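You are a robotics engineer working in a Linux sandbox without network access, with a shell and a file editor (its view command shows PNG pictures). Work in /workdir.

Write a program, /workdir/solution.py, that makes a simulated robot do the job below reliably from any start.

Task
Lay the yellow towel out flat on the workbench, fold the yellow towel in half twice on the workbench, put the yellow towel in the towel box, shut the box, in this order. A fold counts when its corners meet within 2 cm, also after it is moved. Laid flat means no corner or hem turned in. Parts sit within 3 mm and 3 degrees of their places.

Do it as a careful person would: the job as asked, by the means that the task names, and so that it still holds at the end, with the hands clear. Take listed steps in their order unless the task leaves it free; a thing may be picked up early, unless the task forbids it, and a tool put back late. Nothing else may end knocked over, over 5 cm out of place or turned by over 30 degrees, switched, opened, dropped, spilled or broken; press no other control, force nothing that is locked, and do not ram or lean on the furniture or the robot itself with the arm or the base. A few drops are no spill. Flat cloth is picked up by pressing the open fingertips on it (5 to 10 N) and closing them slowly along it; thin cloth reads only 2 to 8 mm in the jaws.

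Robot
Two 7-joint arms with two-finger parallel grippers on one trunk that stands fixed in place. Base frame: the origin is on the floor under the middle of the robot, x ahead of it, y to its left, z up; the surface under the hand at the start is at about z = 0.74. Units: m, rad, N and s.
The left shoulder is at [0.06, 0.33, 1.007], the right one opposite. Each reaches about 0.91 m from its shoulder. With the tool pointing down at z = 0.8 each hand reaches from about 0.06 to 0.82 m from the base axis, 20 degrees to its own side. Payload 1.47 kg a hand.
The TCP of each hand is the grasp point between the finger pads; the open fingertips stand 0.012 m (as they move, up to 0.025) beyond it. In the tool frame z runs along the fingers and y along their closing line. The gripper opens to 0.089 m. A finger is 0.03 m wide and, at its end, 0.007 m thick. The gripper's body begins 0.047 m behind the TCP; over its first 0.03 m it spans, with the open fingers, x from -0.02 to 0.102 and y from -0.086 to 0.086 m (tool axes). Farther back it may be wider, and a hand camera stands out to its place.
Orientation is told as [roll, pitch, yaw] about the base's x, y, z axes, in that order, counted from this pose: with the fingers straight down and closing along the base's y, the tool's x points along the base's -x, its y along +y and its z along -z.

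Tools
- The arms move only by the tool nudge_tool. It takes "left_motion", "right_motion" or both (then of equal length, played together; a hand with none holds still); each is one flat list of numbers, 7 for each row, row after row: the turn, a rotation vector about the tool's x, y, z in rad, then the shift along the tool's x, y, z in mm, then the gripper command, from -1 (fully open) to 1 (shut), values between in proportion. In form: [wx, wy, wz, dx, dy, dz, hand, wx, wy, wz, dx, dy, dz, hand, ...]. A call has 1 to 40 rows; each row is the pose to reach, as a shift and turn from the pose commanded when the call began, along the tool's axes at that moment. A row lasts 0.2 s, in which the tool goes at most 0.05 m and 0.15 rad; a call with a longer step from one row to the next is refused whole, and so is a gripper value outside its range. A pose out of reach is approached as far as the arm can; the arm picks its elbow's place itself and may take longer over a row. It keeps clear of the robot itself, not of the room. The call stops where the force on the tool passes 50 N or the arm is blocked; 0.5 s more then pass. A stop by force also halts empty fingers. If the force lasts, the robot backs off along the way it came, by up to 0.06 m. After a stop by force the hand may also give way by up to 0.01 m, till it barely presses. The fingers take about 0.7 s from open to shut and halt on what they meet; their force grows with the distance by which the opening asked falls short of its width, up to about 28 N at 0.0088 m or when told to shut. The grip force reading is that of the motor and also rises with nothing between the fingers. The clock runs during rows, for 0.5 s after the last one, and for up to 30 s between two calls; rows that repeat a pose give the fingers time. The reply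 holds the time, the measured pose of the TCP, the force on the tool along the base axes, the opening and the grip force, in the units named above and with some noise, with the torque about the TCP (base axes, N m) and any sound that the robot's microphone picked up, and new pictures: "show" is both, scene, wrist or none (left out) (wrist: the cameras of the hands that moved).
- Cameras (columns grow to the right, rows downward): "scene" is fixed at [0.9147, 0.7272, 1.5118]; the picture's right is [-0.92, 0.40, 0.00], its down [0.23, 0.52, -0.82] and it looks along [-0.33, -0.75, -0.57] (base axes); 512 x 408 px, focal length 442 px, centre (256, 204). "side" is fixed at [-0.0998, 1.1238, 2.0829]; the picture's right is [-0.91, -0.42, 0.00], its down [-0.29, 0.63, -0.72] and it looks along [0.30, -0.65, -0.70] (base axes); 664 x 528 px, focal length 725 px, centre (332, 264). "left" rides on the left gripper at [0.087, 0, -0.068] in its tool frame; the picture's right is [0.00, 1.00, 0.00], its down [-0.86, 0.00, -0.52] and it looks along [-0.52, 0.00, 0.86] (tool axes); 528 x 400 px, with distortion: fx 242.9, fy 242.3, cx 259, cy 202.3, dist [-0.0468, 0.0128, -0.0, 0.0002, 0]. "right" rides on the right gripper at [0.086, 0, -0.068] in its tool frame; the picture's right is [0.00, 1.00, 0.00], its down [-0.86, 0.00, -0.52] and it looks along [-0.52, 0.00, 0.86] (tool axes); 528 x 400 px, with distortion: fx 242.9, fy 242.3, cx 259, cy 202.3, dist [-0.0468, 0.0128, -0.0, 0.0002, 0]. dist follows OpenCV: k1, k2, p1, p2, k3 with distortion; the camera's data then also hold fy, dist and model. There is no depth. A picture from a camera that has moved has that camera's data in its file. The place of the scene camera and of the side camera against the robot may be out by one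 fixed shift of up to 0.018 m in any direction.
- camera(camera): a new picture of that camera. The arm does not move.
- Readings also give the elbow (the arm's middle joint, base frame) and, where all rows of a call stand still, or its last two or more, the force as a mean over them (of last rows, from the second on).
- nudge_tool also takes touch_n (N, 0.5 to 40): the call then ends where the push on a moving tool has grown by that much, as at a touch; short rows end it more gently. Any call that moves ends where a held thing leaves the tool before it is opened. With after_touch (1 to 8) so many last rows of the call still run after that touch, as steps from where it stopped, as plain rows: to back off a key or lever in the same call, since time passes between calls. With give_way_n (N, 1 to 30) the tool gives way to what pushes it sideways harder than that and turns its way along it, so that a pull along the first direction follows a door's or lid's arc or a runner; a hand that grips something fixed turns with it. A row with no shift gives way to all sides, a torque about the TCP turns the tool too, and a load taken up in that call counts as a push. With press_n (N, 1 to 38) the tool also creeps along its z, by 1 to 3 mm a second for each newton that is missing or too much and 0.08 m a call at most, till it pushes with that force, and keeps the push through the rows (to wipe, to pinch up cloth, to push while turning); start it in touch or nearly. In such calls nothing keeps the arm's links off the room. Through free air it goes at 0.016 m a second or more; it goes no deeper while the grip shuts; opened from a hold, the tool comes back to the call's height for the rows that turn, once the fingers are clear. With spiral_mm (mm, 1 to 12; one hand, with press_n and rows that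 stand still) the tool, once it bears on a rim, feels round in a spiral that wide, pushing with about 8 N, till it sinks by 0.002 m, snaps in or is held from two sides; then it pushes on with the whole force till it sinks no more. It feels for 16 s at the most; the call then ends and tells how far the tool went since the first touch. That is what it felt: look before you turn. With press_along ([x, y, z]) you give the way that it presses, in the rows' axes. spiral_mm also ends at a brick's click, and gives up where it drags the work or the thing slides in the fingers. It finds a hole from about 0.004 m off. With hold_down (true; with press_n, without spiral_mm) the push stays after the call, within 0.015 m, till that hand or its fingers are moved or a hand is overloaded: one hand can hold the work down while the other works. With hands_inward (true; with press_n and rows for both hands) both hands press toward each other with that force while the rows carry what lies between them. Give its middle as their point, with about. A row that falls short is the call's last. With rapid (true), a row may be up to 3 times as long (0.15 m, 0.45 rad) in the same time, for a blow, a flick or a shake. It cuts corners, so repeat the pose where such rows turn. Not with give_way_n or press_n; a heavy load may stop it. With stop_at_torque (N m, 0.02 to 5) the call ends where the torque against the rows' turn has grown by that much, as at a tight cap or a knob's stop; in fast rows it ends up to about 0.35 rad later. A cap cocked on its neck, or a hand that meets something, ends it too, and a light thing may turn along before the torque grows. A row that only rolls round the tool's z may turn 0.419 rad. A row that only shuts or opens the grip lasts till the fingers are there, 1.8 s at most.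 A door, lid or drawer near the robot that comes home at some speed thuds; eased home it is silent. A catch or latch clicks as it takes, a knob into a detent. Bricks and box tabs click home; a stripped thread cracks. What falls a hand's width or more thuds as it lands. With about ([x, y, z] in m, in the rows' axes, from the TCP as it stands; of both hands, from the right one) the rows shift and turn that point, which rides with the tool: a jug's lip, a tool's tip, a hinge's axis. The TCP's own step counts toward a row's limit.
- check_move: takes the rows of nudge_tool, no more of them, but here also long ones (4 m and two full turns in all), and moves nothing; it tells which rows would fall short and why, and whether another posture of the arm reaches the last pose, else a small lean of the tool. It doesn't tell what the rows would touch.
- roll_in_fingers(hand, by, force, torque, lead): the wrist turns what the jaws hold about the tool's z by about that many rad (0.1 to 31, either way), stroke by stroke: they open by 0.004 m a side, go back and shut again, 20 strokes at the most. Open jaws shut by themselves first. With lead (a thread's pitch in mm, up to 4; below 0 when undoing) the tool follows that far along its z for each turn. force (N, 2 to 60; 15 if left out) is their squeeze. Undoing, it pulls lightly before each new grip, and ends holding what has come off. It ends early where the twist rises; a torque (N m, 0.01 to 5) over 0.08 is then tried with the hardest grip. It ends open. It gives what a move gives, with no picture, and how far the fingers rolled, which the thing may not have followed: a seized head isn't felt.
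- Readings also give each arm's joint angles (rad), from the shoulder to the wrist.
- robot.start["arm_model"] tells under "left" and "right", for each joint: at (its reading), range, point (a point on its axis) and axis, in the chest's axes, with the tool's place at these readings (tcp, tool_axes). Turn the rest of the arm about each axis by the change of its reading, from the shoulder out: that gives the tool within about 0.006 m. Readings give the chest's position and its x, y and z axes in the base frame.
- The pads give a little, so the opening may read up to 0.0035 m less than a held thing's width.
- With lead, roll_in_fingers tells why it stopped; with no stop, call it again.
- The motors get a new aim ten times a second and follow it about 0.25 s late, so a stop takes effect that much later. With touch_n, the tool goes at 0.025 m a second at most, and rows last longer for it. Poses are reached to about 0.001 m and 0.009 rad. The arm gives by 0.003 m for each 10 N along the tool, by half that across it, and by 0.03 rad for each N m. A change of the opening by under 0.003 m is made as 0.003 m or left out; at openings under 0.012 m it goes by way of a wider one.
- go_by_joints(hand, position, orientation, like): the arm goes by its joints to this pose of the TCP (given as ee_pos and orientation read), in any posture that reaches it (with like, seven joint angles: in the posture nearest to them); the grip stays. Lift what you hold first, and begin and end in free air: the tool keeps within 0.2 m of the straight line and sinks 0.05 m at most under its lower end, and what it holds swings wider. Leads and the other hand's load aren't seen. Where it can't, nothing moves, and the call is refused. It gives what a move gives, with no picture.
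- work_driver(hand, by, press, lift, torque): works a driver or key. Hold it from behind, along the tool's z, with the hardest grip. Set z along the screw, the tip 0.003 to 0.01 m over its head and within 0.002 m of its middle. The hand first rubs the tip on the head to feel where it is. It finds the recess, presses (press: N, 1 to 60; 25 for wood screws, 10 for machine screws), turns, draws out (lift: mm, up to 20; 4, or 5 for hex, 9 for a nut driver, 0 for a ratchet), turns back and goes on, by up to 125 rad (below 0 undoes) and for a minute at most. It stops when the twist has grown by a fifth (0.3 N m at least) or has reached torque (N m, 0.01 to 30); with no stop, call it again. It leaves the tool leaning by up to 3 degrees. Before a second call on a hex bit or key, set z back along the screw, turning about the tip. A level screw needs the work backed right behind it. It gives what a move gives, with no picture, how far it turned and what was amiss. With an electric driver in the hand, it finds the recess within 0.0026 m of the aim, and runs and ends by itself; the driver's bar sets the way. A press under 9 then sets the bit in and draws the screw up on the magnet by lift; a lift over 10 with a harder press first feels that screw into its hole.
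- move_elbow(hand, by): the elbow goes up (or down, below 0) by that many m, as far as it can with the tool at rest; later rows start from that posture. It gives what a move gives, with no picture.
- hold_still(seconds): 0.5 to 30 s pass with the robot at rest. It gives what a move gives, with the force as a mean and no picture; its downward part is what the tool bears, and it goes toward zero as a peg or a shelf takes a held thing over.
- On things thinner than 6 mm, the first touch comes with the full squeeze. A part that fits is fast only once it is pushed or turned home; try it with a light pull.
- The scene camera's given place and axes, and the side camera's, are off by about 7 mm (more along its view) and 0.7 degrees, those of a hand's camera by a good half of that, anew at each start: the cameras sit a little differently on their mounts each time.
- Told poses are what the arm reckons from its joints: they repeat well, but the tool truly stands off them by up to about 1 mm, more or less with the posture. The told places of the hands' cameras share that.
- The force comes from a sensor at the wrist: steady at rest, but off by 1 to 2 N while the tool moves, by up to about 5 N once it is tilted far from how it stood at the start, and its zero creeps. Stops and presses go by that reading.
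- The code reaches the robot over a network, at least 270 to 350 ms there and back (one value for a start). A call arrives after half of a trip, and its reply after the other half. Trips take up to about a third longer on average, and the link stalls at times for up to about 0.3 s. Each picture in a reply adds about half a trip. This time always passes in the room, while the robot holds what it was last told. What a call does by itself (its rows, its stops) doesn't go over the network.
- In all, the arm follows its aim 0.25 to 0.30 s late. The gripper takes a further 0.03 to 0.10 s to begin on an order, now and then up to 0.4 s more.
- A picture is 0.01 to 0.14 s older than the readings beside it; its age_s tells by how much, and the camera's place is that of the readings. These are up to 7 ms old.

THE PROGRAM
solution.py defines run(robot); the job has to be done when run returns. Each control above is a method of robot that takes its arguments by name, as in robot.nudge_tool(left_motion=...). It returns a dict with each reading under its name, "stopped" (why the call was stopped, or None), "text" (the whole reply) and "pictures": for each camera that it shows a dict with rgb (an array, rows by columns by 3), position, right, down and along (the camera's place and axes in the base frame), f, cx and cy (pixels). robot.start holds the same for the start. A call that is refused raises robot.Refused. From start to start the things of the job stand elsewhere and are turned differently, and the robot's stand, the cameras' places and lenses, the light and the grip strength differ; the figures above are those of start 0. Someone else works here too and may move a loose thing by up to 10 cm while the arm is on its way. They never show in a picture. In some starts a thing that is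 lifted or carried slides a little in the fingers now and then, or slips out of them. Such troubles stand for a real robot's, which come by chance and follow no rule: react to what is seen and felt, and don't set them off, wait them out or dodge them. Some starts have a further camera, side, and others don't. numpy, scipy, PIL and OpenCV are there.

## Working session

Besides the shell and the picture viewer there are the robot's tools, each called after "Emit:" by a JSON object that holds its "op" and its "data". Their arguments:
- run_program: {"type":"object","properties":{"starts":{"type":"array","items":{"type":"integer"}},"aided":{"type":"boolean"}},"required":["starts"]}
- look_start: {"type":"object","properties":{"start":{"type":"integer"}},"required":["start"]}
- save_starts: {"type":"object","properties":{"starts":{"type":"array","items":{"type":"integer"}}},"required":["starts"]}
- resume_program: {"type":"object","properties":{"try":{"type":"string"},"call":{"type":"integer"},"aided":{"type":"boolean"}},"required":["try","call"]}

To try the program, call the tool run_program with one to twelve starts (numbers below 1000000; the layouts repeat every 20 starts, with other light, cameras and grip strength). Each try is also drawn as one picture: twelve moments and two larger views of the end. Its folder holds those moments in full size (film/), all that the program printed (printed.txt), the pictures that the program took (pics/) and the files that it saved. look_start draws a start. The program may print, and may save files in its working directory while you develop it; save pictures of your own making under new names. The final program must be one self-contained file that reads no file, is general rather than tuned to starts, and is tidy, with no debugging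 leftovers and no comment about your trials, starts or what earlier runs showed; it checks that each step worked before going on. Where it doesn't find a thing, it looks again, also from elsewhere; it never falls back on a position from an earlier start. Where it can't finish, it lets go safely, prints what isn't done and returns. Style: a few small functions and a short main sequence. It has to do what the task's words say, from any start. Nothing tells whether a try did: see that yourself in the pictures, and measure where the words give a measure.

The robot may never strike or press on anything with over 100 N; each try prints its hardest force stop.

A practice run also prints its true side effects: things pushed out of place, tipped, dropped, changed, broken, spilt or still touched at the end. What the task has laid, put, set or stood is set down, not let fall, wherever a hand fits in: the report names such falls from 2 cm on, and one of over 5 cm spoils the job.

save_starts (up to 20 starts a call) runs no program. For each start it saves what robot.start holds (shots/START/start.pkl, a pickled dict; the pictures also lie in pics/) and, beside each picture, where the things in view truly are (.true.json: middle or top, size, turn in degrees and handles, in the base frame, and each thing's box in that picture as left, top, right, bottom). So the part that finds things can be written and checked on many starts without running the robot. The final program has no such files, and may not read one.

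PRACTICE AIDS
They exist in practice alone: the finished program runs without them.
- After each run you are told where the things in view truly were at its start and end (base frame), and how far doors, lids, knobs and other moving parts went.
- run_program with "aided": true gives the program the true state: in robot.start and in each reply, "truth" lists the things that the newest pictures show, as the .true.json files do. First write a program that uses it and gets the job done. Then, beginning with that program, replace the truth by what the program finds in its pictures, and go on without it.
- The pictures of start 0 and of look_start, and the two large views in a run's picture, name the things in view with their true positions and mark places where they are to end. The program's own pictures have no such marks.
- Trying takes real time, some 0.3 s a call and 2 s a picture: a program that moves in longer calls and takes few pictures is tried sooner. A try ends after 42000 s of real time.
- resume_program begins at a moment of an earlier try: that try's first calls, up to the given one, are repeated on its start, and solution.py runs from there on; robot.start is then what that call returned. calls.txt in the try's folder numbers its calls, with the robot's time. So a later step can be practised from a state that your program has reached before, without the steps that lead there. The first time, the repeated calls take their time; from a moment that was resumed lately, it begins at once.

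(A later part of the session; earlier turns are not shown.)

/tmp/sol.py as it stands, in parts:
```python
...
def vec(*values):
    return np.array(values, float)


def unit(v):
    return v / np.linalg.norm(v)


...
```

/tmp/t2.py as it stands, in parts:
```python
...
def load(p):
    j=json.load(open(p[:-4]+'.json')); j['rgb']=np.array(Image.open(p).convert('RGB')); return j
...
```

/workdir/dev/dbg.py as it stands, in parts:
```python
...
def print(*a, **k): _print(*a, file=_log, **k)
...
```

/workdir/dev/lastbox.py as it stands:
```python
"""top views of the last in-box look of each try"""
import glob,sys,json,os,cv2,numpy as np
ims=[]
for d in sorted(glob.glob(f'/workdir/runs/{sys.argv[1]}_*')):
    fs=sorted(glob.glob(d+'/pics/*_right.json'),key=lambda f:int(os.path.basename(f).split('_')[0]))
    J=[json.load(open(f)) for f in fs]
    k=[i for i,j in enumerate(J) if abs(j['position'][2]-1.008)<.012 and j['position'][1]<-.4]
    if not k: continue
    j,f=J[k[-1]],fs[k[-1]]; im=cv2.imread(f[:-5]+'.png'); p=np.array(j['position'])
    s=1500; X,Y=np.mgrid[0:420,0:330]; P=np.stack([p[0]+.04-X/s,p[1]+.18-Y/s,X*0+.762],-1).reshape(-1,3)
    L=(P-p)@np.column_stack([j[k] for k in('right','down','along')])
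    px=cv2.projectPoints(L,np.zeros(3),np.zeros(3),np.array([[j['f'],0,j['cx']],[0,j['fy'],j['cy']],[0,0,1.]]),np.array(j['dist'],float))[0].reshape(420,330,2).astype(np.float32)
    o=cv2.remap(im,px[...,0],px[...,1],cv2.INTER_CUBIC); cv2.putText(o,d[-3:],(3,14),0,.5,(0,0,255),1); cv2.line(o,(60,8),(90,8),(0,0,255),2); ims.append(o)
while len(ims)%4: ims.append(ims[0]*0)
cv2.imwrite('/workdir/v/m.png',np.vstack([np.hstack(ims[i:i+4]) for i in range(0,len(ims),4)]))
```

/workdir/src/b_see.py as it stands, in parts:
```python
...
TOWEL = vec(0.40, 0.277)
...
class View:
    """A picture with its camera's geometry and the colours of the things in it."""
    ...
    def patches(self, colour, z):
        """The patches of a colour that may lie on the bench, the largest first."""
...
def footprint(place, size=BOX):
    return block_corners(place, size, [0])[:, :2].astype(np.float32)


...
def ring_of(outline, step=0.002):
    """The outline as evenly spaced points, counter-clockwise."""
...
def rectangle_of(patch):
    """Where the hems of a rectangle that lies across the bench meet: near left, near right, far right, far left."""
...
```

```bash
cd /workdir && python3 - <<'E'
import numpy as np, itertools
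D={136:([[0.516,-0.603,0.767],[0.519,-0.598,0.757],[0.512,-0.596,0.753],[0.509,-0.599,0.748]],(.419,-.535),(.417,-.535)),
137:([[0.549,-0.705,0.748],[0.561,-0.699,0.752],[0.556,-0.705,0.761],[0.552,-0.702,0.768]],(.468,-.637),(.467,-.636)),
138:([[0.549,-0.653,0.748],[0.56,-0.648,0.748],[0.556,-0.659,0.758],[0.561,-0.649,0.764]],(.468,-.586),(.467,-.585)),
139:([[0.503,-0.597,0.748],[0.51,-0.591,0.749],[0.509,-0.596,0.757],[0.514,-0.595,0.762]],(.417,-.535),(.417,-.535)),
140:([[0.546,-0.652,0.754],[0.549,-0.655,0.748],[0.558,-0.651,0.763],[0.558,-0.653,0.757]],(.469,-.585),(.467,-.585)),
141:([[0.517,-0.602,0.759],[0.515,-0.601,0.765],[0.508,-0.604,0.748],[0.515,-0.604,0.754]],(.419,-.535),(.417,-.535)),
142:([[0.509,-0.598,0.76],[0.507,-0.597,0.769],[0.496,-0.604,0.748],[0.507,-0.599,0.749]],(.419,-.534),(.417,-.535)),
143:([[0.552,-0.603,0.748],[0.563,-0.596,0.748],[0.562,-0.597,0.758],[0.56,-0.584,0.77]],(.467,-.534),(.467,-.535)),
144:([[0.55,-0.649,0.748],[0.557,-0.643,0.749],[0.555,-0.645,0.757],[0.563,-0.638,0.764]],(.469,-.585),(.467,-.585)),
145:([[0.551,-0.506,0.751],[0.564,-0.497,0.752],[0.562,-0.498,0.758],[0.563,-0.499,0.764]],(.468,-.437),(.467,-.435)),
146:([[0.551,-0.55,0.755],[0.553,-0.552,0.748],[0.554,-0.555,0.766],[0.563,-0.544,0.756]],(.466,-.486),(.467,-.485)),
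147:([[0.552,-0.556,0.748],[0.561,-0.552,0.751],[0.557,-0.559,0.758],[0.563,-0.556,0.762]],(.466,-.488),(.467,-.486))}
for k,(c,l,b) in D.items():
    c=np.array(c); P=list(itertools.combinations(c,2))
    print(k,'level %.1f 3D %.1f lid %.1f'%(1e3*max(np.linalg.norm((a-b)[:2]) for a,b in P),1e3*max(np.linalg.norm(a-b) for a,b in P),1e3*np.linalg.norm(np.subtract(l,b))))
E
python3 dev/lastbox.py 098
```

```text
136 level 10.0 3D 20.6 lid 2.0
137 level 13.4 3D 20.4 lid 1.4
138 level 12.6 3D 20.4 lid 1.4
139 level 11.2 3D 17.9 lid 0.0
140 level 12.0 3D 17.9 lid 2.0
141 level 9.2 3D 18.6 lid 2.0
142 level 14.3 3D 24.7 lid 2.2
143 level 20.6 3D 30.1 lid 1.0
144 level 17.0 3D 23.4 lid 2.0
145 level 15.8 3D 19.0 lid 2.2
146 level 14.2 3D 18.3 lid 1.4
147 level 11.0 3D 17.8 lid 2.2
```

View /workdir/v/m.png

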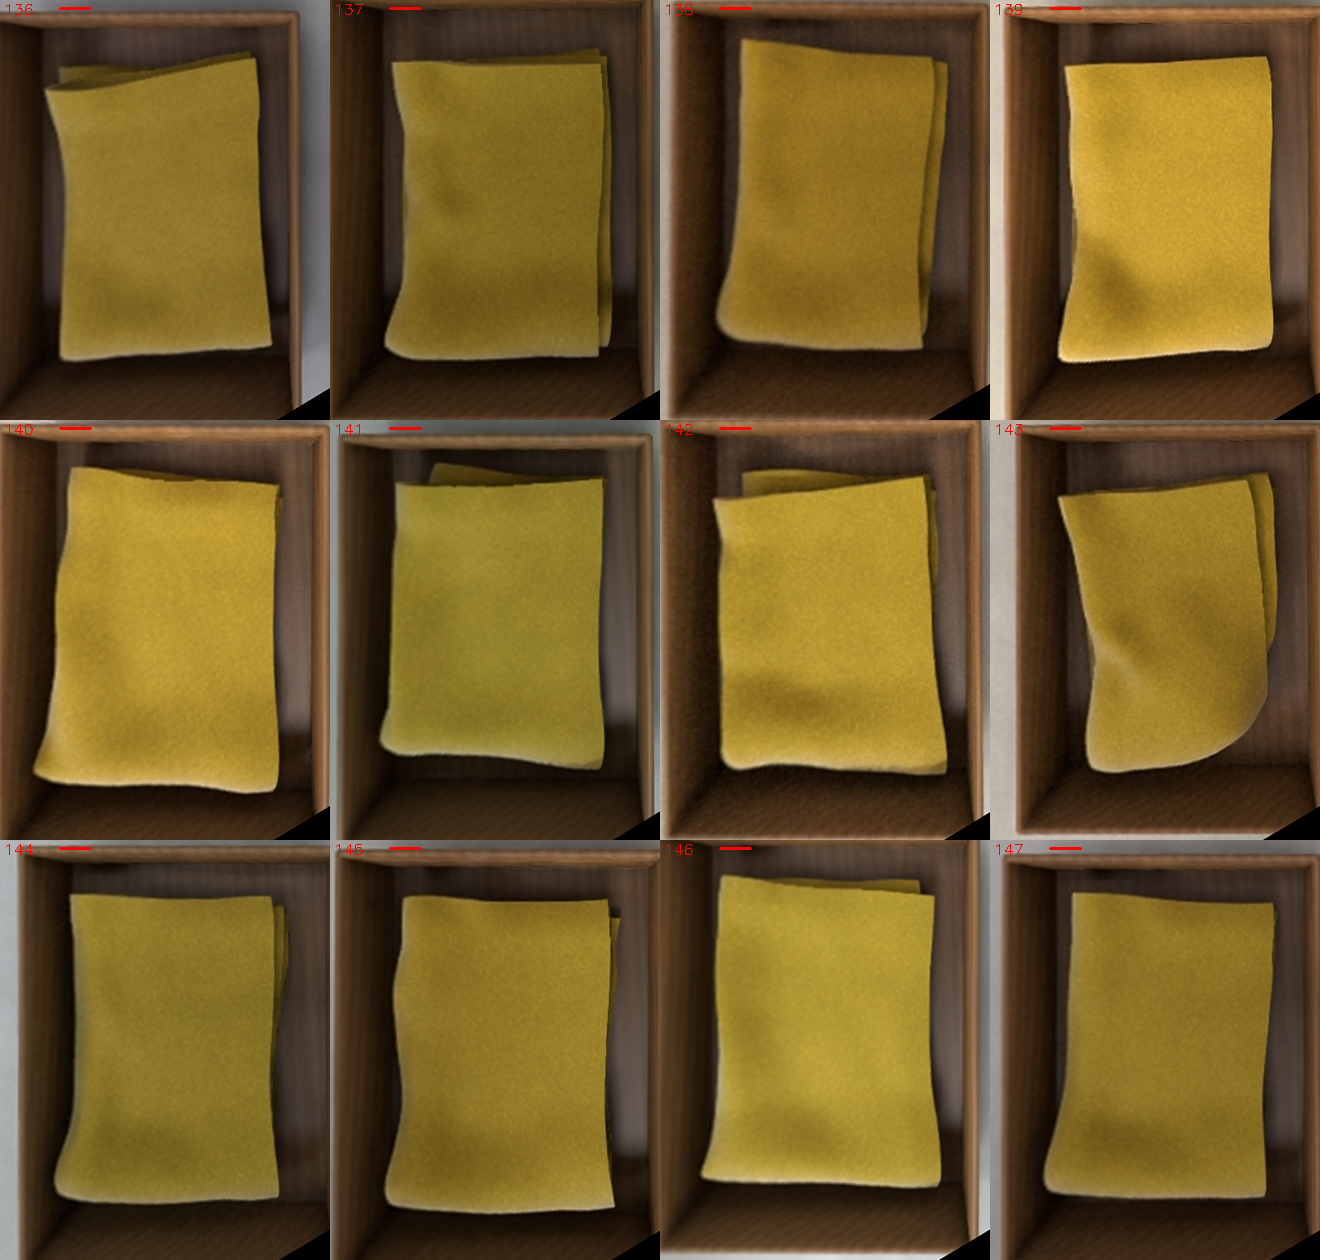

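```bash
cd /workdir && cat dev/lastbox.py; for r in 087 098; do echo $r; cat runs/${r}_start*/printed.txt | cut -c15-45 | sed 's/row [0-9]* .*/row/' | sort | uniq -c | sort -rn; done; grep -n -A8 "@hem" runs/097_start127/log.txt | cut -c1-150 | head -20; grep -n "thick\|probe" runs/097_start127/log.txt | head -20; grep -n "def thickness_at" -A14 dev/dbg.py
```

```text
"""top views of the last in-box look of each try"""
import glob,sys,json,os,cv2,numpy as np
ims=[]
for d in sorted(glob.glob(f'/workdir/runs/{sys.argv[1]}_*')):
    fs=sorted(glob.glob(d+'/pics/*_right.json'),key=lambda f:int(os.path.basename(f).split('_')[0]))
    J=[json.load(open(f)) for f in fs]
    k=[i for i,j in enumerate(J) if abs(j['position'][2]-1.008)<.012 and j['position'][1]<-.4]
    if not k: continue
    j,f=J[k[-1]],fs[k[-1]]; im=cv2.imread(f[:-5]+'.png'); p=np.array(j['position'])
    s=1500; X,Y=np.mgrid[0:420,0:330]; P=np.stack([p[0]+.04-X/s,p[1]+.18-Y/s,X*0+.762],-1).reshape(-1,3)
    L=(P-p)@np.column_stack([j[k] for k in('right','down','along')])
    px=cv2.projectPoints(L,np.zeros(3),np.zeros(3),np.array([[j['f'],0,j['cx']],[0,j['fy'],j['cy']],[0,0,1.]]),np.array(j['dist'],float))[0].reshape(420,330,2).astype(np.float32)
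    o=cv2.remap(im,px[...,0],px[...,1],cv2.INTER_CUBIC); cv2.putText(o,d[-3:],(3,14),0,.5,(0,0,255),1); cv2.line(o,(60,8),(90,8),(0,0,255),2); ims.append(o)
while len(ims)%4: ims.append(ims[0]*0)
cv2.imwrite('/workdir/v/m.png',np.vstack([np.hstack(ims[i:i+4]) for i in range(0,len(ims),4)]))
087
     12  folded in the shut box.
     10 the corners of the folds do not
      7 the fingers found no cloth
      4 the fingers missed the knob
      4 stopped in row
      3 the hems of the first fold do n
      2 a layer of the packet slipped f
      1 the lid does not sit as it shou
      1 the cloth slipped from the fing
      1 a pose is out of reach
098
     25 the corners of the folds do not
     20 the fingers found no cloth
     20 stopped in row
     12  folded in the shut box.
      4 the hems of the first fold do n
      3 a pose is out of reach
      3 a layer of the packet slipped f
      2 the towel does not lie neatly i
      2 the fingers missed the knob
      2 the fingers caught more than th
      1 the cloth slipped from the fing
61:@hem [27,70,-8]
62-@  jaws [9]
63-[carried] t=215.1 wall=586 elb=-0.43 | r [0.508,-0.004,0.792] w=0.0082 j=[0.5,0.5,0.2,1.9,-0.1,0.7,0.7]
64-@  jaws end [8]
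65-[carried] t=216.4 wall=595 elb=-0.43 | r [0.509,-0.003,0.785] w=0.0082 j=[0.5,0.5,0.2,1.9,-0.1,0.7,0.7]
66-[towel] t=226.7 wall=631 elb=-0.43
67-    seen a=0.244 size=[0.2031 0.1435] mid=[ 0.508  -0.0295] clear=1.00 (0.573,0.067)f0.7c2@2 (0.436,0.067)f1.6c1@134 (0.443,-0.133)f1.0c0@235 (0.58
68-    true [[0.571,0.064,0.762],[0.57,0.068,0.755],[0.571,0.066,0.749],[0.572,0.069,0.743]] top 0.774 open 0.27 REL [[-1,-3,6],[-2,-1,12],[-1,-5,19]]
69-@fold2  A2 [-1,-3,6] B2 [-2,-1,12] B1 [-1,-5,19] MAX 5 zA1 0 top 28 t=227
--
175:@hem [-33,35,3]
176-@  jaws [11]
177-[carried] t=564.3 wall=1740 elb=-0.43 | r [0.55,0.01,0.793] w=0.0074 j=[0.9,0.7,-0.4,1.7,0.3,0.9,0.5]
178-@  jaws end [7]
179-[carried] t=565.6 wall=1751 elb=-0.43 | r [0.552,0.013,0.786] w=0.0082 j=[0.9,0.7,-0.4,1.7,0.3,0.8,0.5]
180-[towel] t=576.6 wall=1785 elb=-0.43
181-    seen a=0.255 size=[0.2095 0.149 ] mid=[ 0.5175 -0.0266] clear=1.00 (0.585,0.074)f1.0c3@1 (0.440,0.074)f0.9c2@142 (0.444,-0.116)f2.4c1@226 (0.5
182-    true [[0.587,0.065,0.749],[0.584,0.061,0.743],[0.582,0.067,0.761],[0.584,0.074,0.756]] top 0.777 open 0.28 REL [[3,4,6],[0,13,13],[-2,6,18]] M
183-@fold2  A2 [3,4,6] B2 [0,13,13] B1 [-2,6,18] MAX 13 zA1 0 top 31 t=577
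--
74:@  probe bench 15.7 reach [38,36,38,34]
76:@  probe bench 14.6 reach [16,14,16,12]
78:@  probe bench 14.1 reach [12,11,10,11]
99:@  probe box 14.7 reach [37,38,38,35]
101:@  probe box 14.8 reach [15,16,16,13]
103:@  probe box 13.2 reach [12,4,4,10]
188:@  probe bench 14.7 reach [25,29,38,31]
190:@  probe bench 13.6 reach [3,7,16,9]
192:@  probe bench 14.2 reach [10,13,10,8]
213:@  probe box 14.6 reach [27,28,39,37]
215:@  probe box 13.4 reach [5,6,17,15]
217:@  probe box 14.1 reach [11,13,10,8]
358:@  probe bench 15.4 reach [38,39,29,6]
360:@  probe bench 11.6 reach [16,17,7,-16]
362:@  probe bench 12.9 reach [9,6,11,8]
383:@  probe box 14.8 reach [28,39,29,15]
385:@  probe box 10.6 reach [6,17,7,-7]
387:@  probe box 13.5 reach [12,4,8,6]
571:@  probe bench 15.3 reach [31,35,40,25]
573:@  probe bench 14.1 reach [9,13,18,3]
```

```bash
cd /workdir && ls runs | sed 's/_start.*//' | uniq -c | tr '\n' ' ' | cut -c1-1500; echo; ls runs/098_start142; sed -n 100,106p runs/098_start136/calls.txt | cut -c1-260; cat dev/thr.py; grep -n "probe" -B8 -A3 dev/dbg.py | head -60
```

```text
      1 002       1 003       1 004       1 005       1 006       1 007       1 008       1 009       1 010       1 011       1 012       3 013       1 014       1 015       1 016       8 017       1 018       1 019       1 020       1 021       1 022       1 023       1 024      12 025       1 026       1 027       1 028       1 029       1 030       1 031       1 032       1 033       1 034       1 035       1 036       1 037       1 038       1 039      12 040       1 041       1 042       1 043       1 044       1 045       1 046       1 047       1 048       1 049      12 050       1 051       1 052       1 053       1 054       1 055       1 056       1 057       1 058       1 059       1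 060      12 061       1 062      12 063       1 064      12 065       1 066       1 067       1 068      12 069       1 070       1 071      12 072       1 073       1 074       1 075       1 076       1 077      12 078      12 079       1 080      12 081       1 082       1 083       1 084       1 085       1 086      12 087       1 088       1 089       1 090       1 091       1 092       1 093       1 094       1 095       1 096      12 097      12 098 

calls.txt
film
film.png
pics
printed.txt
solution.py
100 266.9 s nudge_tool
101 267.2 s camera
102 269.6 s nudge_tool
103 272.5 s nudge_tool
104 274.4 s nudge_tool
105 275.9 s nudge_tool
106 278.0 s nudge_tool
import sys; sys.argv=['']+sys.argv[1:]
sys.path.insert(0,'/workdir/dev')
from reg import *
rng=np.random.default_rng(0)
def sample(left,right,over,ahead):
    S=[]
    for r in R:
        if 'C2' not in r: continue
        D=r['C2'][:,:2]-r['C2'][3,:2]; o={'061':0,'063':6,'065':3}.get(r['run'],2)
        D[0,1]+=r['par'][1]-left; D[1,1]+=r['par'][2]-right; D[1:3,1]+=over-o+.5*(r['par'][1]-left); D[1:3,0]+=ahead
        S+=[D+rng.normal(0,1.3,(4,2)) for _ in range(200)]
    S=np.array(S); return S,np.linalg.norm(S[:,:,None]-S[:,None],axis=3).max((1,2))
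for p in ((1,12,6,0),(3,12,2,0),(3,12,2,2),(1,12,2,2),(1,12,4,2),(1,12,0,2),(1,14,4,2),(1,10,2,2),(1,16,5,2)):
    S,M=sample(*p); print(p,round(M.mean(),1),round((M<=20).mean(),2),round((M<=16).mean(),2))
S,M=sample(1,12,3,2); P=np.ptp(S,axis=1)+rng.normal(0,2,(len(S),2))
for a in (20,18,17,16):
    for s in (17,15,13):
        ok=(P[:,1]<a-2.5)&(P[:,0]<s-1.5); print(a,s,f'pass {ok.mean():.2f} >20 {(M[ok]>20).mean():.3f} >18 {(M[ok]>18).mean():.3f}')
93-_before('lay_down', lambda rig, ends, *a, **k: print('@  jaws end', F([rig.gap(h) for h in ends])))
94-_wrap('draw_near', lambda r, rig, site, p: r is not p and print('@draw_near'))
95-_wrap('bulge_at', lambda r, *a: print('    bulge', F(r)))
96-
97-_wrap('find_box', lambda r, rig, *a: rig.truth.get('yellow towel') and np.linalg.norm(np.mean(rig.truth['yellow towel']['own_corners'], 0)[:2] - r[:2]) < 0.17 and corners(rig, 'box'))
98-
99-def _th(r, rig, xy, outward, floor):
100-    t = rig.truth.get('yellow towel')
101:    print('@  probe', 'box' if floor else 'bench', f'{1000 * r:.1f}', *([] if not t else ['reach', F([(c - xy) @ outward for c in np.array(t['own_corners'])[rig.ids][[3, 0, 1, 2], :2] if np.linalg.norm(c - xy) < .2])]))
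102-_wrap('thickness_at', _th)
103-_before('pack_towel', lambda rig, site: print('@cycle', F([DEPTH[2], DEPTH[4]])))
104-_wrap('shut_box', lambda r, rig, site: (rig.travel({}), rig.look('right'), print('@shut', {k: v for k, v in rig.truth.get('towel box lid', {}).items() if k in ('centre', 'yaw', 'tilt')}, rig.truth.get('towel box', {}).get('centre'), 't', rig.reply['time_s'])))
```

```bash
cd /workdir && cat > dev/roc.py <<'E'
import glob,re,sys,numpy as np
R=[]
for run in ('078','079','097'):
  for f in sorted(glob.glob(f'/workdir/runs/{run}_*/log.txt')):
    for k,c in enumerate(open(f).read().split('@cycle')[1:]):
        g=lambda t:[int(x) for x in re.findall('@'+t+r' +A2.*MAX (\d+)',c)]
        b=[float(x) for x in re.findall(r'probe bench (\S+)',c)]; x=[float(x) for x in re.findall(r'probe box (\S+)',c)]
        rb=[min(eval(v) or [0]) for v in re.findall(r'probe bench \S+ reach (\S+)',c)]; rx=[min(eval(v) or [0]) for v in re.findall(r'probe box \S+ reach (\S+)',c)]
        if len(b)==3: R.append(dict(n=f'{run}_{f.split("start")[1][:3].strip("/l")}:{k}',b=b,x=x,rb=rb,rx=rx,m2=g('fold2')[0],mx=(g('boxend') or g('box') or [None])[-1]))
def ok(t,before=None,d=2.5):
    full=max(t[0],before or 14); return full<=(before or full)+2 and all(full-d<v<(before or full)+2 for v in t[1:]), full
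if __name__=='__main__':
  print(len(R))
  for r in sorted(R,key=lambda r:r['mx'] or 99):
    if len(r['x'])==3:
        a,full=ok(r['b']); c,_=ok(r['x'],full)
        if not(a and c) or r['mx']>17: print(r['n'],r['m2'],r['mx'],'Y' if a else 'n',*r['b'],r['rb'][1:],'Y' if c else 'n',*r['x'],r['rx'][1:])
  print(sum(len(r['x'])==3 for r in R), sum(len(r['x'])==3 and ok(r['b'])[0] and ok(r['x'],ok(r['b'])[1])[0] for r in R))
E
grep -n "^LAYER" src/*.py; python3 dev/roc.py
```

```text
src/b_see.py:11:LAYER = 0.004
101
078_111:1 18 9 n 15.4 10.2 14.2 [-2, 7] Y 15.5 14.4 14.6 [2, 8]
097_127:0 5 9 Y 15.7 14.6 14.1 [12, 10] n 14.7 14.8 13.2 [13, 4]
078_99:0 11 12 Y 15.8 15.3 13.5 [7, 5] n 15.1 14.2 13.1 [7, 3]
079_88:0 11 13 Y 15.6 14.4 13.6 [10, 5] n 15.6 13.9 12.9 [6, 1]
097_115:0 11 13 Y 15.3 14.0 13.3 [4, 4] n 15.7 14.9 12.9 [6, 2]
097_122:1 14 13 Y 14.8 13.7 14.4 [1, 6] n 15.4 10.3 14.5 [0, 2]
097_127:4 16 14 Y 15.3 14.1 14.2 [3, 8] n 14.7 13.5 12.8 [5, 4]
097_131:2 13 14 Y 15.3 14.3 13.6 [6, 6] n 15.3 13.3 12.1 [4, 0]
078_103:1 16 15 Y 15.4 15.0 14.6 [0, 11] n 15.5 12.3 13.5 [1, 9]
078_111:2 17 15 Y 14.3 13.6 14.3 [2, -3] n 15.9 13.2 13.0 [2, 0]
079_81:0 13 15 Y 15.6 14.4 13.6 [5, 7] n 14.9 14.0 10.5 [11, -3]
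079_81:1 14 15 Y 16.0 14.5 14.4 [5, 1] n 15.5 13.1 11.8 [4, -6]
079_95:2 12 15 n 15.8 14.5 13.3 [6, 3] Y 15.5 14.7 13.4 [4, 2]
078_97:1 14 16 Y 15.6 14.1 14.1 [2, 5] n 15.4 14.0 12.7 [2, 1]
079_110:1 21 16 Y 15.0 13.0 14.1 [-2, 5] n 15.5 13.0 14.0 [1, 6]
097_119:0 20 16 n 14.0 10.8 13.3 [1, 3] n 15.1 12.6 13.6 [-1, 10]
078_98:3 20 17 n 14.7 11.0 13.3 [-5, 4] n 15.5 9.0 12.2 [-3, -2]
097_113:0 16 17 Y 14.4 12.7 14.4 [1, 10] n 14.9 11.2 14.2 [-1, 7]
078_105:1 18 18 n 14.3 13.1 11.5 [6, -4] Y 14.4 12.4 12.0 [2, 1]
078_111:0 24 18 n 15.6 9.3 14.1 [-8, 7] n 16.6 9.0 13.7 [-3, 7]
079_98:0 22 18 n 15.1 12.1 12.3 [-5, 1] n 15.0 14.0 12.3 [1, 0]
079_98:1 14 18 Y 15.2 13.3 13.0 [4, 6] n 15.3 13.7 12.3 [3, 1]
097_130:1 15 18 n 15.5 14.2 12.7 [7, 3] n 15.2 14.1 10.3 [7, -3]
078_106:3 11 19 Y 15.2 14.1 14.4 [7, 8] Y 15.0 13.3 14.3 [0, 4]
079_86:0 18 19 n 15.6 12.9 14.8 [-1, 9] Y 15.3 14.0 13.4 [2, 5]
078_80:2 26 20 n 15.7 12.1 14.7 [-7, -4] n 16.4 11.7 14.3 [-7, 1]
078_92:1 16 20 Y 14.5 13.2 12.2 [1, 4] n 14.3 13.7 11.3 [5, -3]
078_97:0 21 20 n 14.8 9.2 14.2 [-7, 10] n 15.2 8.6 13.8 [-5, 6]
079_95:1 12 20 Y 15.1 14.7 13.9 [9, 3] Y 15.4 14.4 14.2 [3, -1]
097_113:1 12 20 Y 14.8 14.3 13.8 [8, 4] Y 15.1 14.4 13.5 [4, 0]
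079_99:1 19 21 n 15.2 9.2 13.1 [-7, 6] n 15.4 10.8 13.2 [-8, 6]
097_124:2 26 21 n 15.2 10.7 13.1 [-7, 2] n 15.1 11.5 13.2 [-1, 0]
079_89:1 22 22 n 14.3 11.2 12.7 [-4, -1] n 15.3 13.0 12.4 [-4, -3]
097_122:5 20 22 Y 14.6 12.6 12.3 [4, -4] n 15.1 12.1 12.7 [-5, -1]
078_103:3 34 23 n 15.1 11.4 13.4 [-17, 2] n 15.1 11.5 12.6 [-7, -1]
078_95:2 13 23 Y 15.0 14.8 14.3 [7, 5] n 16.5 14.9 13.4 [15, -4]
078_98:2 28 23 n 13.6 5.3 10.9 [-15, 0] n 15.1 7.2 11.6 [-7, 0]
097_127:2 33 23 n 15.4 11.6 12.9 [-16, 6] n 14.8 10.6 13.5 [-7, 4]
097_131:0 9 23 Y 15.9 14.3 14.0 [11, 8] n 15.6 14.1 12.8 [5, 1]
097_122:2 18 24 Y 15.4 13.5 14.5 [1, 1] n 15.5 12.2 13.5 [-6, 0]
097_131:4 19 24 n 14.5 10.7 12.3 [-2, -1] n 14.6 11.3 13.1 [-3, 1]
078_105:2 31 25 n 13.4 10.1 11.5 [-13, 0] n 14.1 9.8 9.2 [-16, -5]
078_93:1 26 26 Y 14.8 13.2 13.9 [-8, 10] n 14.9 10.6 12.2 [-6, 1]
097_131:3 20 26 n 14.9 10.4 12.8 [-3, 9] n 14.7 11.3 11.7 [-1, -6]
078_95:1 28 27 n 15.4 8.4 13.7 [-13, 8] n 15.1 8.2 13.9 [-15, 9]
079_94:0 23 27 n 13.4 11.1 11.7 [-1, 0] n 14.2 11.9 9.0 [3, -6]
078_92:0 33 28 n 12.9 10.3 12.6 [-19, 6] n 13.9 11.0 12.6 [-14, 5]
079_88:1 23 28 n 14.7 10.8 12.5 [-6, 2] n 14.7 10.4 11.8 [-7, 0]
079_99:0 15 28 Y 15.7 14.2 14.6 [2, 6] n 15.6 13.9 12.5 [-8, -8]
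097_124:0 17 28 Y 14.7 14.3 12.5 [11, -2] n 16.5 13.9 10.7 [9, -14]
078_89:1 34 29 n 15.1 10.7 12.4 [-14, 2] n 15.4 11.0 10.0 [-8, -1]
078_105:0 25 30 n 13.6 9.9 12.4 [-11, 13] n 16.5 11.4 14.5 [-13, 6]
097_113:2 18 30 n 14.6 13.9 11.8 [9, -3] n 14.9 12.9 10.9 [6, -13]
097_118:2 12 36 Y 14.2 13.9 13.4 [7, 8] n 13.7 10.9 12.2 [-17, 11]
078_95:3 36 39 n 15.2 11.6 13.0 [-18, 5] n 14.9 11.2 11.2 [-21, 2]
078_106:0 35 41 n 14.0 9.8 9.8 [-1, -18] n 14.7 10.0 8.8 [1, -24]
079_88:2 19 None n 14.3 10.4 13.2 [-2, 6] n 11.2 9.9 9.7 [-65, -139]
83 29
```

```bash
cd /workdir && sed -n 60,175p src/b_see.py; cat > dev/fill.py <<'E'
import glob,sys,json,os,cv2,numpy as np
sys.path.insert(0,'/workdir'); import solution as S
for d in sorted(sum((glob.glob(f'/workdir/runs/{r}_*') for r in sys.argv[1:]),[])):
    fs=sorted(glob.glob(d+'/pics/*_right.json'),key=lambda f:int(os.path.basename(f).split('_')[0])); out=[]
    for f in fs:
        j=json.load(open(f))
        if abs(j['position'][2]-1.068)<.003 and j['position'][1]<-.4 and os.path.exists(f[:-5]+'.png'):
            j['rgb']=cv2.imread(f[:-5]+'.png')[...,::-1]
            for p in S.View(j,np.zeros(6)).patches('towel',S.BENCH+.025)[:1]:
                if abs(p.size-S.TOWEL/2).max()<.04 and np.linalg.norm(p.middle-j['position'][:2])<.1:
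                    ring=S.ring_of(p.outline); q=S.footprint(S.vec(*p.middle,p.yaw),p.size)
                    out.append(f"{p.area/p.size.prod():.2f}/{4*p.area/S.TOWEL.prod():.2f}/{1e3*max(np.linalg.norm(ring-c,axis=1).min() for c in q):.0f}")
    if out: print(os.path.basename(d),*out)
E
python3 dev/fill.py 072 081 087 097 098
```

```text
        return mask[row, column]

    def patches(self, colour, z):
        """The patches of a colour that may lie on the bench, the largest first."""
        opened = lambda name, size: cv2.morphologyEx(self.masks[name].astype(np.uint8), cv2.MORPH_OPEN, np.ones((size, size)))
        hidden = cv2.dilate(opened("dark", 13), np.ones((11, 11)))
        hidden[:3], hidden[-3:], hidden[:, :3], hidden[:, -3:] = 1, 1, 1, 1
        found = []
        for contour in cv2.findContours(opened(colour, 3), cv2.RETR_EXTERNAL, cv2.CHAIN_APPROX_NONE)[0]:
            pixels = contour[:, 0]
            if len(pixels) < 80:
                continue
            inside = cv2.drawContours(np.zeros_like(hidden), [contour], 0, 1, -1) > 0
            if colour != "towel" or np.percentile(self.richness[inside], 75) > 0.52:
                found.append(Patch(self, self.slopes(pixels / 2 - 0.25), hidden[pixels[:, 1], pixels[:, 0]] == 0, z))
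        return sorted((p for p in found if 0.2 < p.middle[0] < 1.05 and abs(p.middle[1]) < 0.9), key=lambda p: -p.area)

    def knobs(self, z):
        """Where round, pale spots of the knob's size lie amid wood."""
        contours, family = cv2.findContours(self.masks["wood"].astype(np.uint8), cv2.RETR_CCOMP, cv2.CHAIN_APPROX_NONE)
        holes = [self.on_plane(self.slopes(c / 2 - 0.25), z) for k, c in enumerate(contours) if family[0, k, 3] >= 0 and len(c) > 40]
        circles = [(*cv2.minEnclosingCircle(h.astype(np.float32)), cv2.contourArea(h.astype(np.float32))) for h in holes]
        return [vec(*xy) for xy, radius, area in circles
                if 0.7 < 2 * radius / KNOB < 1.7 and area > 1.8 * radius ** 2 and self.shows("pale", np.array([xy]), z)[0]]


class Patch:
    """The outline of a patch of colour; where it is not clear, something hides its true edge."""

    def __init__(self, view, slopes, clear, z):
        self.view, self.slopes, self.clear = view, slopes, clear
        self.bounds = slopes[clear & (beyond_hull(slopes, slopes) > -0.008)][::3]
        self.outline = view.on_plane(slopes, z)
        self.area = cv2.contourArea(self.outline.astype(np.float32))
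        middle, size, angle = cv2.minAreaRect(self.outline.astype(np.float32))
        self.middle, self.size = vec(*middle), np.sort(size)[::-1]
        self.yaw = np.radians(angle) + (size[0] < size[1]) * np.pi / 2
        self.whole = clear.mean() > 0.98


def block_corners(place, size, heights):
    """The corners of an upright block at place = (x, y, yaw)."""
    length, width = along(place[2]) * size[0] / 2, along(place[2] + np.pi / 2) * size[1] / 2
    return np.array([[*(place[:2] + a * length + b * width), z] for z in heights for a, b in ((1, 1), (-1, 1), (-1, -1), (1, -1))])


def footprint(place, size=BOX):
    return block_corners(place, size, [0])[:, :2].astype(np.float32)


def box_in(view):
    """The wooden patch that is as large as the box and has no knob."""
    knobs = view.knobs(RIM)
    for patch in view.patches("wood", RIM):
        if 0.5 < patch.area / BOX.prod() < 1.6 and patch.size[0] < 0.34 and all(np.linalg.norm(k - patch.middle) > 0.08 for k in knobs):
            return patch


Lid = namedtuple("Lid", "middle yaw whole")


def lid_in(view):
    """Of the rectangles around a knob, the one whose border best parts wood from the rest."""
    def wood_on(place, margin):
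        corners = footprint(place, BOX + 2 * margin)
        return view.shows("wood", np.vstack(np.linspace(corners, np.roll(corners, 1, 0), 30)), LID_TOP).mean()

    places = [vec(*knob, yaw) for knob in view.knobs(LID_TOP + KNOB_HEIGHT) for yaw in np.arange(-np.pi / 2, np.pi / 2, 0.02)]
    contrasts = [np.mean([wood_on(place, -margin) - wood_on(place, margin) for margin in (0.003, 0.006, 0.012)]) for place in places]
    if max(contrasts, default=0) > 0.35:
        place = places[np.argmax(contrasts)]
        return Lid(place[:2], place[2], True)


def beyond_hull(points, others):
    """How far each point lies outside the convex hull of others."""
    hull = others[cv2.convexHull(1000 * others.astype(np.float32), returnPoints=False)[:, 0]]
    edges = np.roll(hull, -1, 0) - hull
    normals = edges[:, ::-1] * (1, -1) / np.linalg.norm(edges, axis=1, keepdims=True)
    return (points @ normals.T - (hull * normals).sum(1)).max(1)


def outline_gaps(patch, corners):
    """How many pixels each point of the outline lies outside the picture of a block."""
    return beyond_hull(patch.bounds, patch.view.slopes_to(corners)) * patch.view.lens[0, 0]


def softened(gaps, scale):
    return np.sign(gaps) * scale * np.sqrt(np.log1p((gaps / scale) ** 2))


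def fit_block(patch, place, heights, slack=0.001):
    """Fits a block as large as the box: (x, y, yaw, rise, two slopes), and the share of the outline that agrees."""
    def gaps(q):
        corners = block_corners(q[:3], BOX, vec(*heights) + q[3])
        corners[:, 2] += (corners[:, :2] - q[:2]) @ q[4:]
        return outline_gaps(patch, corners) + BLUR

    q = vec(*place[:3], 0, 0, 0)
    for scale in (20, 4, 0.7):
        q = least_squares(lambda q: np.append(softened(gaps(q), scale), q[3:] / slack), q, x_scale=0.004).x
    return q, np.mean(np.abs(gaps(q)) < 2)


def fit_mount(patches, place):
    """The correction of a camera's told place with which its views of the box agree, and the box's place."""
    def errors(q, scale):
        for patch in patches:
            patch.view.remount(q[:6])
        corners = block_corners(q[6:9], BOX, (BENCH, RIM))
        gaps = np.concatenate([outline_gaps(patch, corners) + q[9] for patch in patches])
        return np.concatenate([softened(gaps, scale), q[:3] / 0.0017, q[3:6] / 0.001])

    q = vec(*np.zeros(6), *place, BLUR)
    for scale in (4, 0.7):
        fit = least_squares(errors, q, args=(scale,), x_scale=[0.004] * 9 + [1])
```

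```bash
cd /workdir && for r in 072 081 087 097 098; do echo $r $(ls runs/${r}_*/pics/*.png 2>/dev/null | wc -l); done; python3 - <<'E'
import glob,json,os
fs=sorted(glob.glob('/workdir/runs/098_start143/pics/*_right.json'),key=lambda f:int(os.path.basename(f).split('_')[0]))
for f in fs[-16:]:
    j=json.load(open(f)); print(os.path.basename(f),j['position'])
E
```

```text
072 728
081 942
087 729
097 1292
098 1049
285_right.json [0.6511, -0.0546, 1.1136]
298_right.json [0.4652, -0.3987, 1.12]
300_right.json [0.4655, -0.3997, 1.0646]
302_right.json [0.558, -0.5863, 1.006]
317_right.json [0.5337, 0.2082, 1.0757]
323_right.json [0.4664, -0.2689, 1.1454]
325_right.json [0.4651, -0.3994, 1.12]
327_right.json [0.4655, -0.3997, 1.0652]
329_right.json [0.53, 0.2072, 1.0762]
331_right.json [0.5445, 0.2782, 1.0898]
336_right.json [0.5077, 0.294, 0.8472]
339_right.json [0.4661, -0.4283, 0.9253]
341_right.json [0.471, -0.4286, 0.9266]
343_right.json [0.4736, -0.4289, 0.9264]
347_right.json [0.4734, -0.4487, 0.9058]
350_right.json [0.4646, -0.3988, 1.1187]
```

```bash
cd /workdir && sed -i "s/<.003 and j\['position'\]\[1\]<-.4/<.007 and j['position'][1]<-.28/; s/np.linalg.norm(p.middle-j\['position'\]\[:2\])<.1/np.linalg.norm(p.middle+(0,.136)-j['position'][:2])<.06/" dev/fill.py && python3 dev/fill.py 072 081 087 097 098 | cut -c1-3,10-
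```

```text
072100 0.85/1.01/23
072101 0.89/1.01/17
072103 0.91/1.03/13
072104 0.91/0.96/15
072105 0.91/1.04/11
072106 0.89/1.04/16
072107 0.88/1.07/16
072108 0.94/0.99/13 0.93/1.00/15
072109 0.92/1.02/13 0.87/1.00/25 0.88/0.96/29
072111 0.92/1.04/14 0.84/1.00/21 0.85/1.00/22 0.85/1.00/22
081112 0.88/1.04/16 0.88/1.04/16
081113 0.89/1.07/14 0.94/1.06/11
081114 0.92/1.07/11
081115 0.89/1.05/24 0.90/1.00/13 0.91/1.05/13 0.92/1.05/13
081116 0.88/1.04/14 0.92/1.02/11
081117 0.92/1.04/11
081118 0.89/1.03/17
081119 0.91/1.03/13
081120 0.91/0.99/13 0.92/1.00/13 0.92/0.99/13 0.92/0.99/14 0.92/0.99/13 0.92/0.99/13 0.92/1.00/13 0.89/0.97/15 0.90/0.98/13 0.90/0.98/14 0.90/0.99/13 0.90/0.99/14 0.90/0.98/14 0.90/0.98/13 0.92/0.98/14 0.92/0.99/13 0.92/0.99/13 0.91/0.99/13 0.91/0.99/14 0.91/0.99/14 0.91/0.99/14 0.90/1.03/18 0.91/1.04/16 0.91/1.04/17 0.91/1.04/17 0.91/1.04/17 0.91/1.04/17 0.91/1.04/16 0.87/1.00/17
081121 0.91/1.06/13 0.91/1.07/13
081122 0.87/1.02/19
081123 0.85/1.03/14 0.88/1.06/19 0.88/1.10/21
087124 0.88/1.02/32
087125 0.86/0.96/21 0.85/0.91/32 0.85/0.92/33
087126 0.87/0.99/15 0.90/1.04/16 0.90/1.05/15
087127 0.89/1.05/16
087128 0.92/1.06/15 0.91/1.01/13
087129 0.86/1.06/27
087130 0.91/1.03/16
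087131 0.91/0.99/19 0.91/1.00/15
087132 0.90/1.06/16
087133 0.91/0.99/10
087134 0.89/1.10/17 0.92/0.98/15 0.93/0.98/15
087135 0.86/1.05/24 0.84/1.03/26 0.84/1.02/24
097112 0.91/1.04/16 0.92/1.05/14 0.92/1.06/16 0.91/1.00/15
097113 0.90/1.02/14 0.90/1.06/13 0.86/1.10/20 0.90/1.05/14
097114 0.88/1.03/15
097115 0.92/1.02/8 0.91/1.02/15 0.90/1.06/17
097117 0.90/1.10/16 0.76/0.97/60 0.90/1.06/14
097118 0.90/1.02/15
097119 0.89/1.07/18 0.88/1.05/23 0.91/0.98/11
097122 0.89/1.06/17 0.87/1.01/21 0.90/1.06/19 0.89/1.02/20
097124 0.92/1.02/17 0.91/1.09/16
097127 0.89/1.06/13 0.91/1.08/14 0.91/1.05/14 0.90/1.06/17
097130 0.88/1.03/19 0.74/0.99/63 0.92/1.01/15 0.91/1.01/16
097131 0.91/1.00/11 0.92/1.05/12 0.87/0.98/29 0.92/0.98/15
098136 0.91/1.01/11
098137 0.91/1.05/13 0.91/1.05/14
098138 0.93/1.03/16 0.89/1.00/20 0.89/1.01/19 0.89/1.01/20 0.89/1.02/19
098139 0.89/0.99/17 0.92/1.02/17
098140 0.91/1.11/10 0.88/1.10/21
098141 0.90/0.97/14 0.91/0.98/14
098142 0.91/1.00/19 0.86/1.01/18 0.87/1.01/16
098143 0.88/0.84/31 0.87/0.84/32
098144 0.91/1.02/16
098145 0.78/1.08/59 0.86/0.97/36 0.89/1.08/18 0.87/1.04/22 0.89/1.06/17 0.89/1.08/16
098146 0.92/1.06/15 0.87/1.07/20
098147 0.90/1.00/17 0.91/1.01/14 0.91/1.01/14
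```

```bash
cd /workdir && cat > dev/allchk.py <<'E'
"""top views of every corner look of the given tries"""
import glob,sys,json,os,cv2,numpy as np
ims=[]
for t in sys.argv[1:]:
  d=f'/workdir/runs/{t}'
  for f in sorted(glob.glob(d+'/pics/*_right.json'),key=lambda f:int(os.path.basename(f).split('_')[0])):
    j=json.load(open(f))
    if abs(j['position'][2]-1.008)>.012: continue
    im=cv2.imread(f[:-5]+'.png'); p=np.array(j['position'])
    s=1000; X,Y=np.mgrid[0:270,0:200]; P=np.stack([p[0]+.03-X/s,p[1]+.17-Y/s,X*0+.762],-1).reshape(-1,3)
    L=(P-p)@np.column_stack([j[k] for k in('right','down','along')])
    px=cv2.projectPoints(L,np.zeros(3),np.zeros(3),np.array([[j['f'],0,j['cx']],[0,j['fy'],j['cy']],[0,0,1.]]),np.array(j['dist'],float))[0].reshape(270,200,2).astype(np.float32)
    o=cv2.remap(im,px[...,0],px[...,1],cv2.INTER_CUBIC); cv2.putText(o,d[-3:]+':'+os.path.basename(f).split('_')[0],(3,14),0,.5,(0,0,255),1); ims.append(o)
while len(ims)%8: ims.append(ims[0]*0)
cv2.imwrite('/workdir/v/m.png',np.vstack([np.hstack(ims[i:i+8]) for i in range(0,len(ims),8)]))
E
python3 dev/allchk.py 098_start142 098_start145
```

```text
(no output)
```

View /workdir/v/m.png

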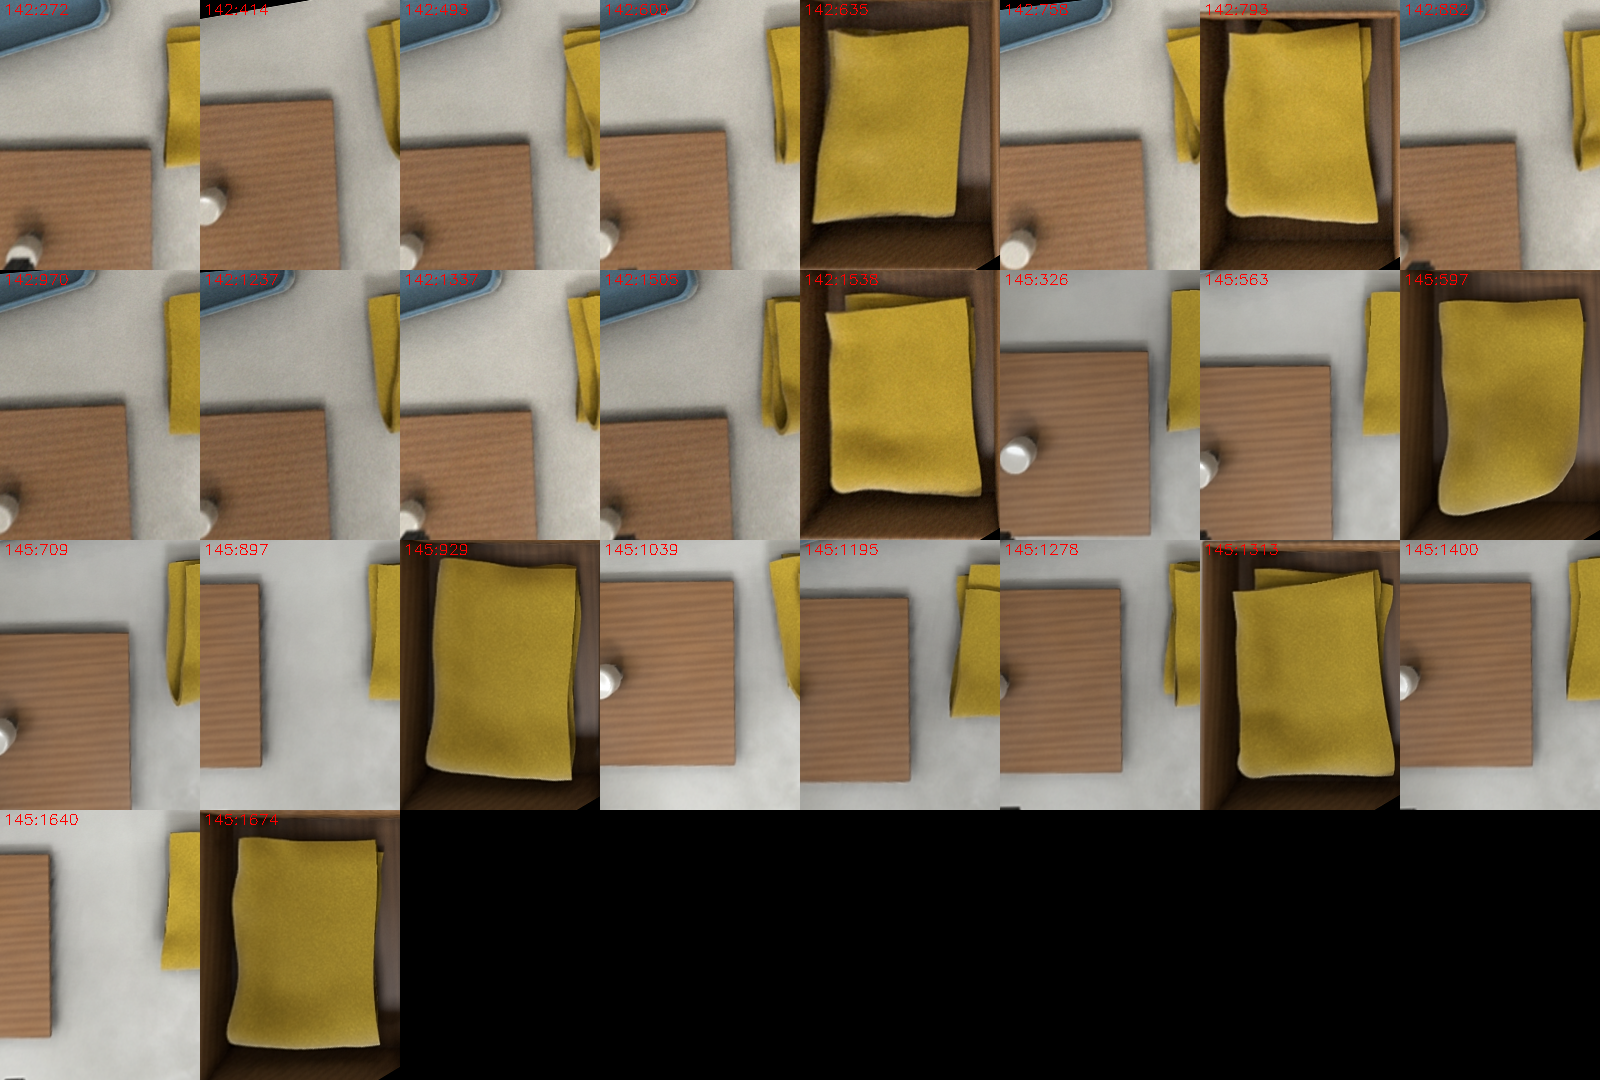

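```bash
cd /workdir && cat dev/slant.py; grep -n "def rectangle_of" -A14 src/*.py | cut -d- -f3- | head -24
```

```text
import glob,sys,json,os,cv2,numpy as np
sys.path.insert(0,'/workdir/dev'); import solution_087 as S
obs=dict(zip(range(124,136),[-5,3,-10,20,22,22,0,20,9,25,0,22])); ims=[]
for d in sorted(glob.glob(f'/workdir/dev/data/k087/*')):
    fs=sorted(glob.glob(d+'/*_right.json'),key=lambda f:int(os.path.basename(f).split('_')[0]))
    J=[json.load(open(f)) for f in fs]
    k=[i for i,j in enumerate(J) if abs(j['position'][2]-1.008)<.02 and j['position'][1]>-.3][-1]; out={}
    for i in range(k-1,k-7,-1):
        im=cv2.imread(fs[i][:-5]+'.png'); j=J[i]
        p=S.View(dict(j,rgb=im[...,::-1])).patches('towel',.747)[0]; n=round(p.area/S.TOWEL.prod()*4)
        if n in(2,4) and n not in out:
            q=S.rectangle_of(p); u=S.unit(q[3]-q[2]); out[n]=np.round(1000*np.array([(q[0]-q[3])@u,(q[1]-q[2])@u])).astype(int)
            if n==2:
                m=p.middle; s=1000; X,Y=np.mgrid[0:190,0:460]; P=np.stack([m[0]+.095-X/s,m[1]+.23-Y/s,X*0+.748],-1).reshape(-1,3)
                L=(P-j['position'])@np.column_stack([j[k] for k in('right','down','along')])
                px=cv2.projectPoints(L,np.zeros(3),np.zeros(3),np.array([[j['f'],0,j['cx']],[0,j['fy'],j['cy']],[0,0,1.]]),np.array(j['dist'],float))[0].reshape(190,460,2).astype(np.float32)
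                o=cv2.remap(im,px[...,0],px[...,1],cv2.INTER_CUBIC); cv2.putText(o,f'{d[-3:]} lag {obs[int(d[-3:])]}',(3,14),0,.5,(0,0,255),1); ims.append(o)
    print(d[-3:],'flat',out.get(4),'strip',out[2],out[2].sum(),'obs',obs[int(d[-3:])])
cv2.imwrite('/workdir/v/m.png',np.vstack([np.hstack(ims[i:i+3]) for i in range(0,len(ims),3)]))
src/b_see.py:221:def rectangle_of(patch):
    """Where the hems of a rectangle that lies across the bench meet: near left, near right, far right, far left."""
    left = along(wrapped(patch.yaw - np.pi / 2, np.pi) + np.pi / 2)
    frame = np.array([(left[1], -left[0]), left])
    ring = (ring_of(patch.outline) - patch.middle) @ frame.T
    corners = []
    for signs in ((-1, 1), (-1, -1), (1, -1), (1, 1)):
        inset = patch.size[::-1] / 2 - ring * signs
        hems = [ring[(inset[:, k] < np.minimum(0.035, inset[:, 1 - k] - 0.012)) & (abs(inset[:, 1 - k] - 0.065) < 0.04)] for k in (0, 1)]
        if min(map(len, hems)) < 15:
            raise Trouble("the towel is not a rectangle")
        (a, u, _), (b, v, _) = map(line_through, hems)
        corners.append(meeting_of(a, u, b, v))
    return patch.middle + np.array(corners) @ frame
```

```bash
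cd /workdir && cat > dev/slant2.py <<'E'
"""per cycle: slant of the strip and how far the cycle got (b = bench check, x = in box, X = box check, L = went on to the lid)"""
import glob,sys,json,os,cv2,numpy as np
from multiprocessing import Pool
sys.path.insert(0,'/workdir/dev'); import solution_087 as S
def one(d):
    fs=sorted(glob.glob(d+'/pics/*_right.json'),key=lambda f:int(os.path.basename(f).split('_')[0])); C=[]; prev=0
    for f in fs:
        j=json.load(open(f)); z=j['position'][2]
        if not os.path.exists(f[:-5]+'.png'): continue
        if z<.93 and C and C[-1][1].endswith('X') and d.split('/')[-1][:3]!='097': C[-1][1]+='L'
        if abs(z-1.008)<.012 and C: C[-1][1]+='X' if j['position'][1]<-.4 else 'b'
        if abs(z-1.12)>.04 or j['position'][1]<-.29: continue
        P=S.View(dict(j,rgb=cv2.imread(f[:-5]+'.png')[...,::-1])).patches('towel',.747)
        if not P: continue
        p=P[0]; a=p.area/S.TOWEL.prod()
        if prev>.93 and .45<a<.58 and p.size[1]<.17:
            try: q=S.rectangle_of(p)
            except S.Trouble: continue
            C.append([int(1000*(q[0]-q[3]+q[1]-q[2])@S.unit(q[3]-q[2])),''])
        prev=a
    return C
for r in sys.argv[1:]:
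    C=sum(Pool(8).map(one,sorted(glob.glob(f'/workdir/runs/{r}_*'))),[])
    for s in (-1,1):
        c=[x for v,x in C if v*s>0 and x]; print(r,s,len(c),'box',sum('X' in x for x in c),'lid',sum('L' in x for x in c))
E
timeout 560 python3 dev/slant2.py 081 087 098
```

```text
081 -1 9 box 7 lid 5
081 1 13 box 11 lid 7
087 -1 9 box 6 lid 4
087 1 13 box 12 lid 8
098 -1 24 box 12 lid 8
098 1 17 box 8 lid 3
```

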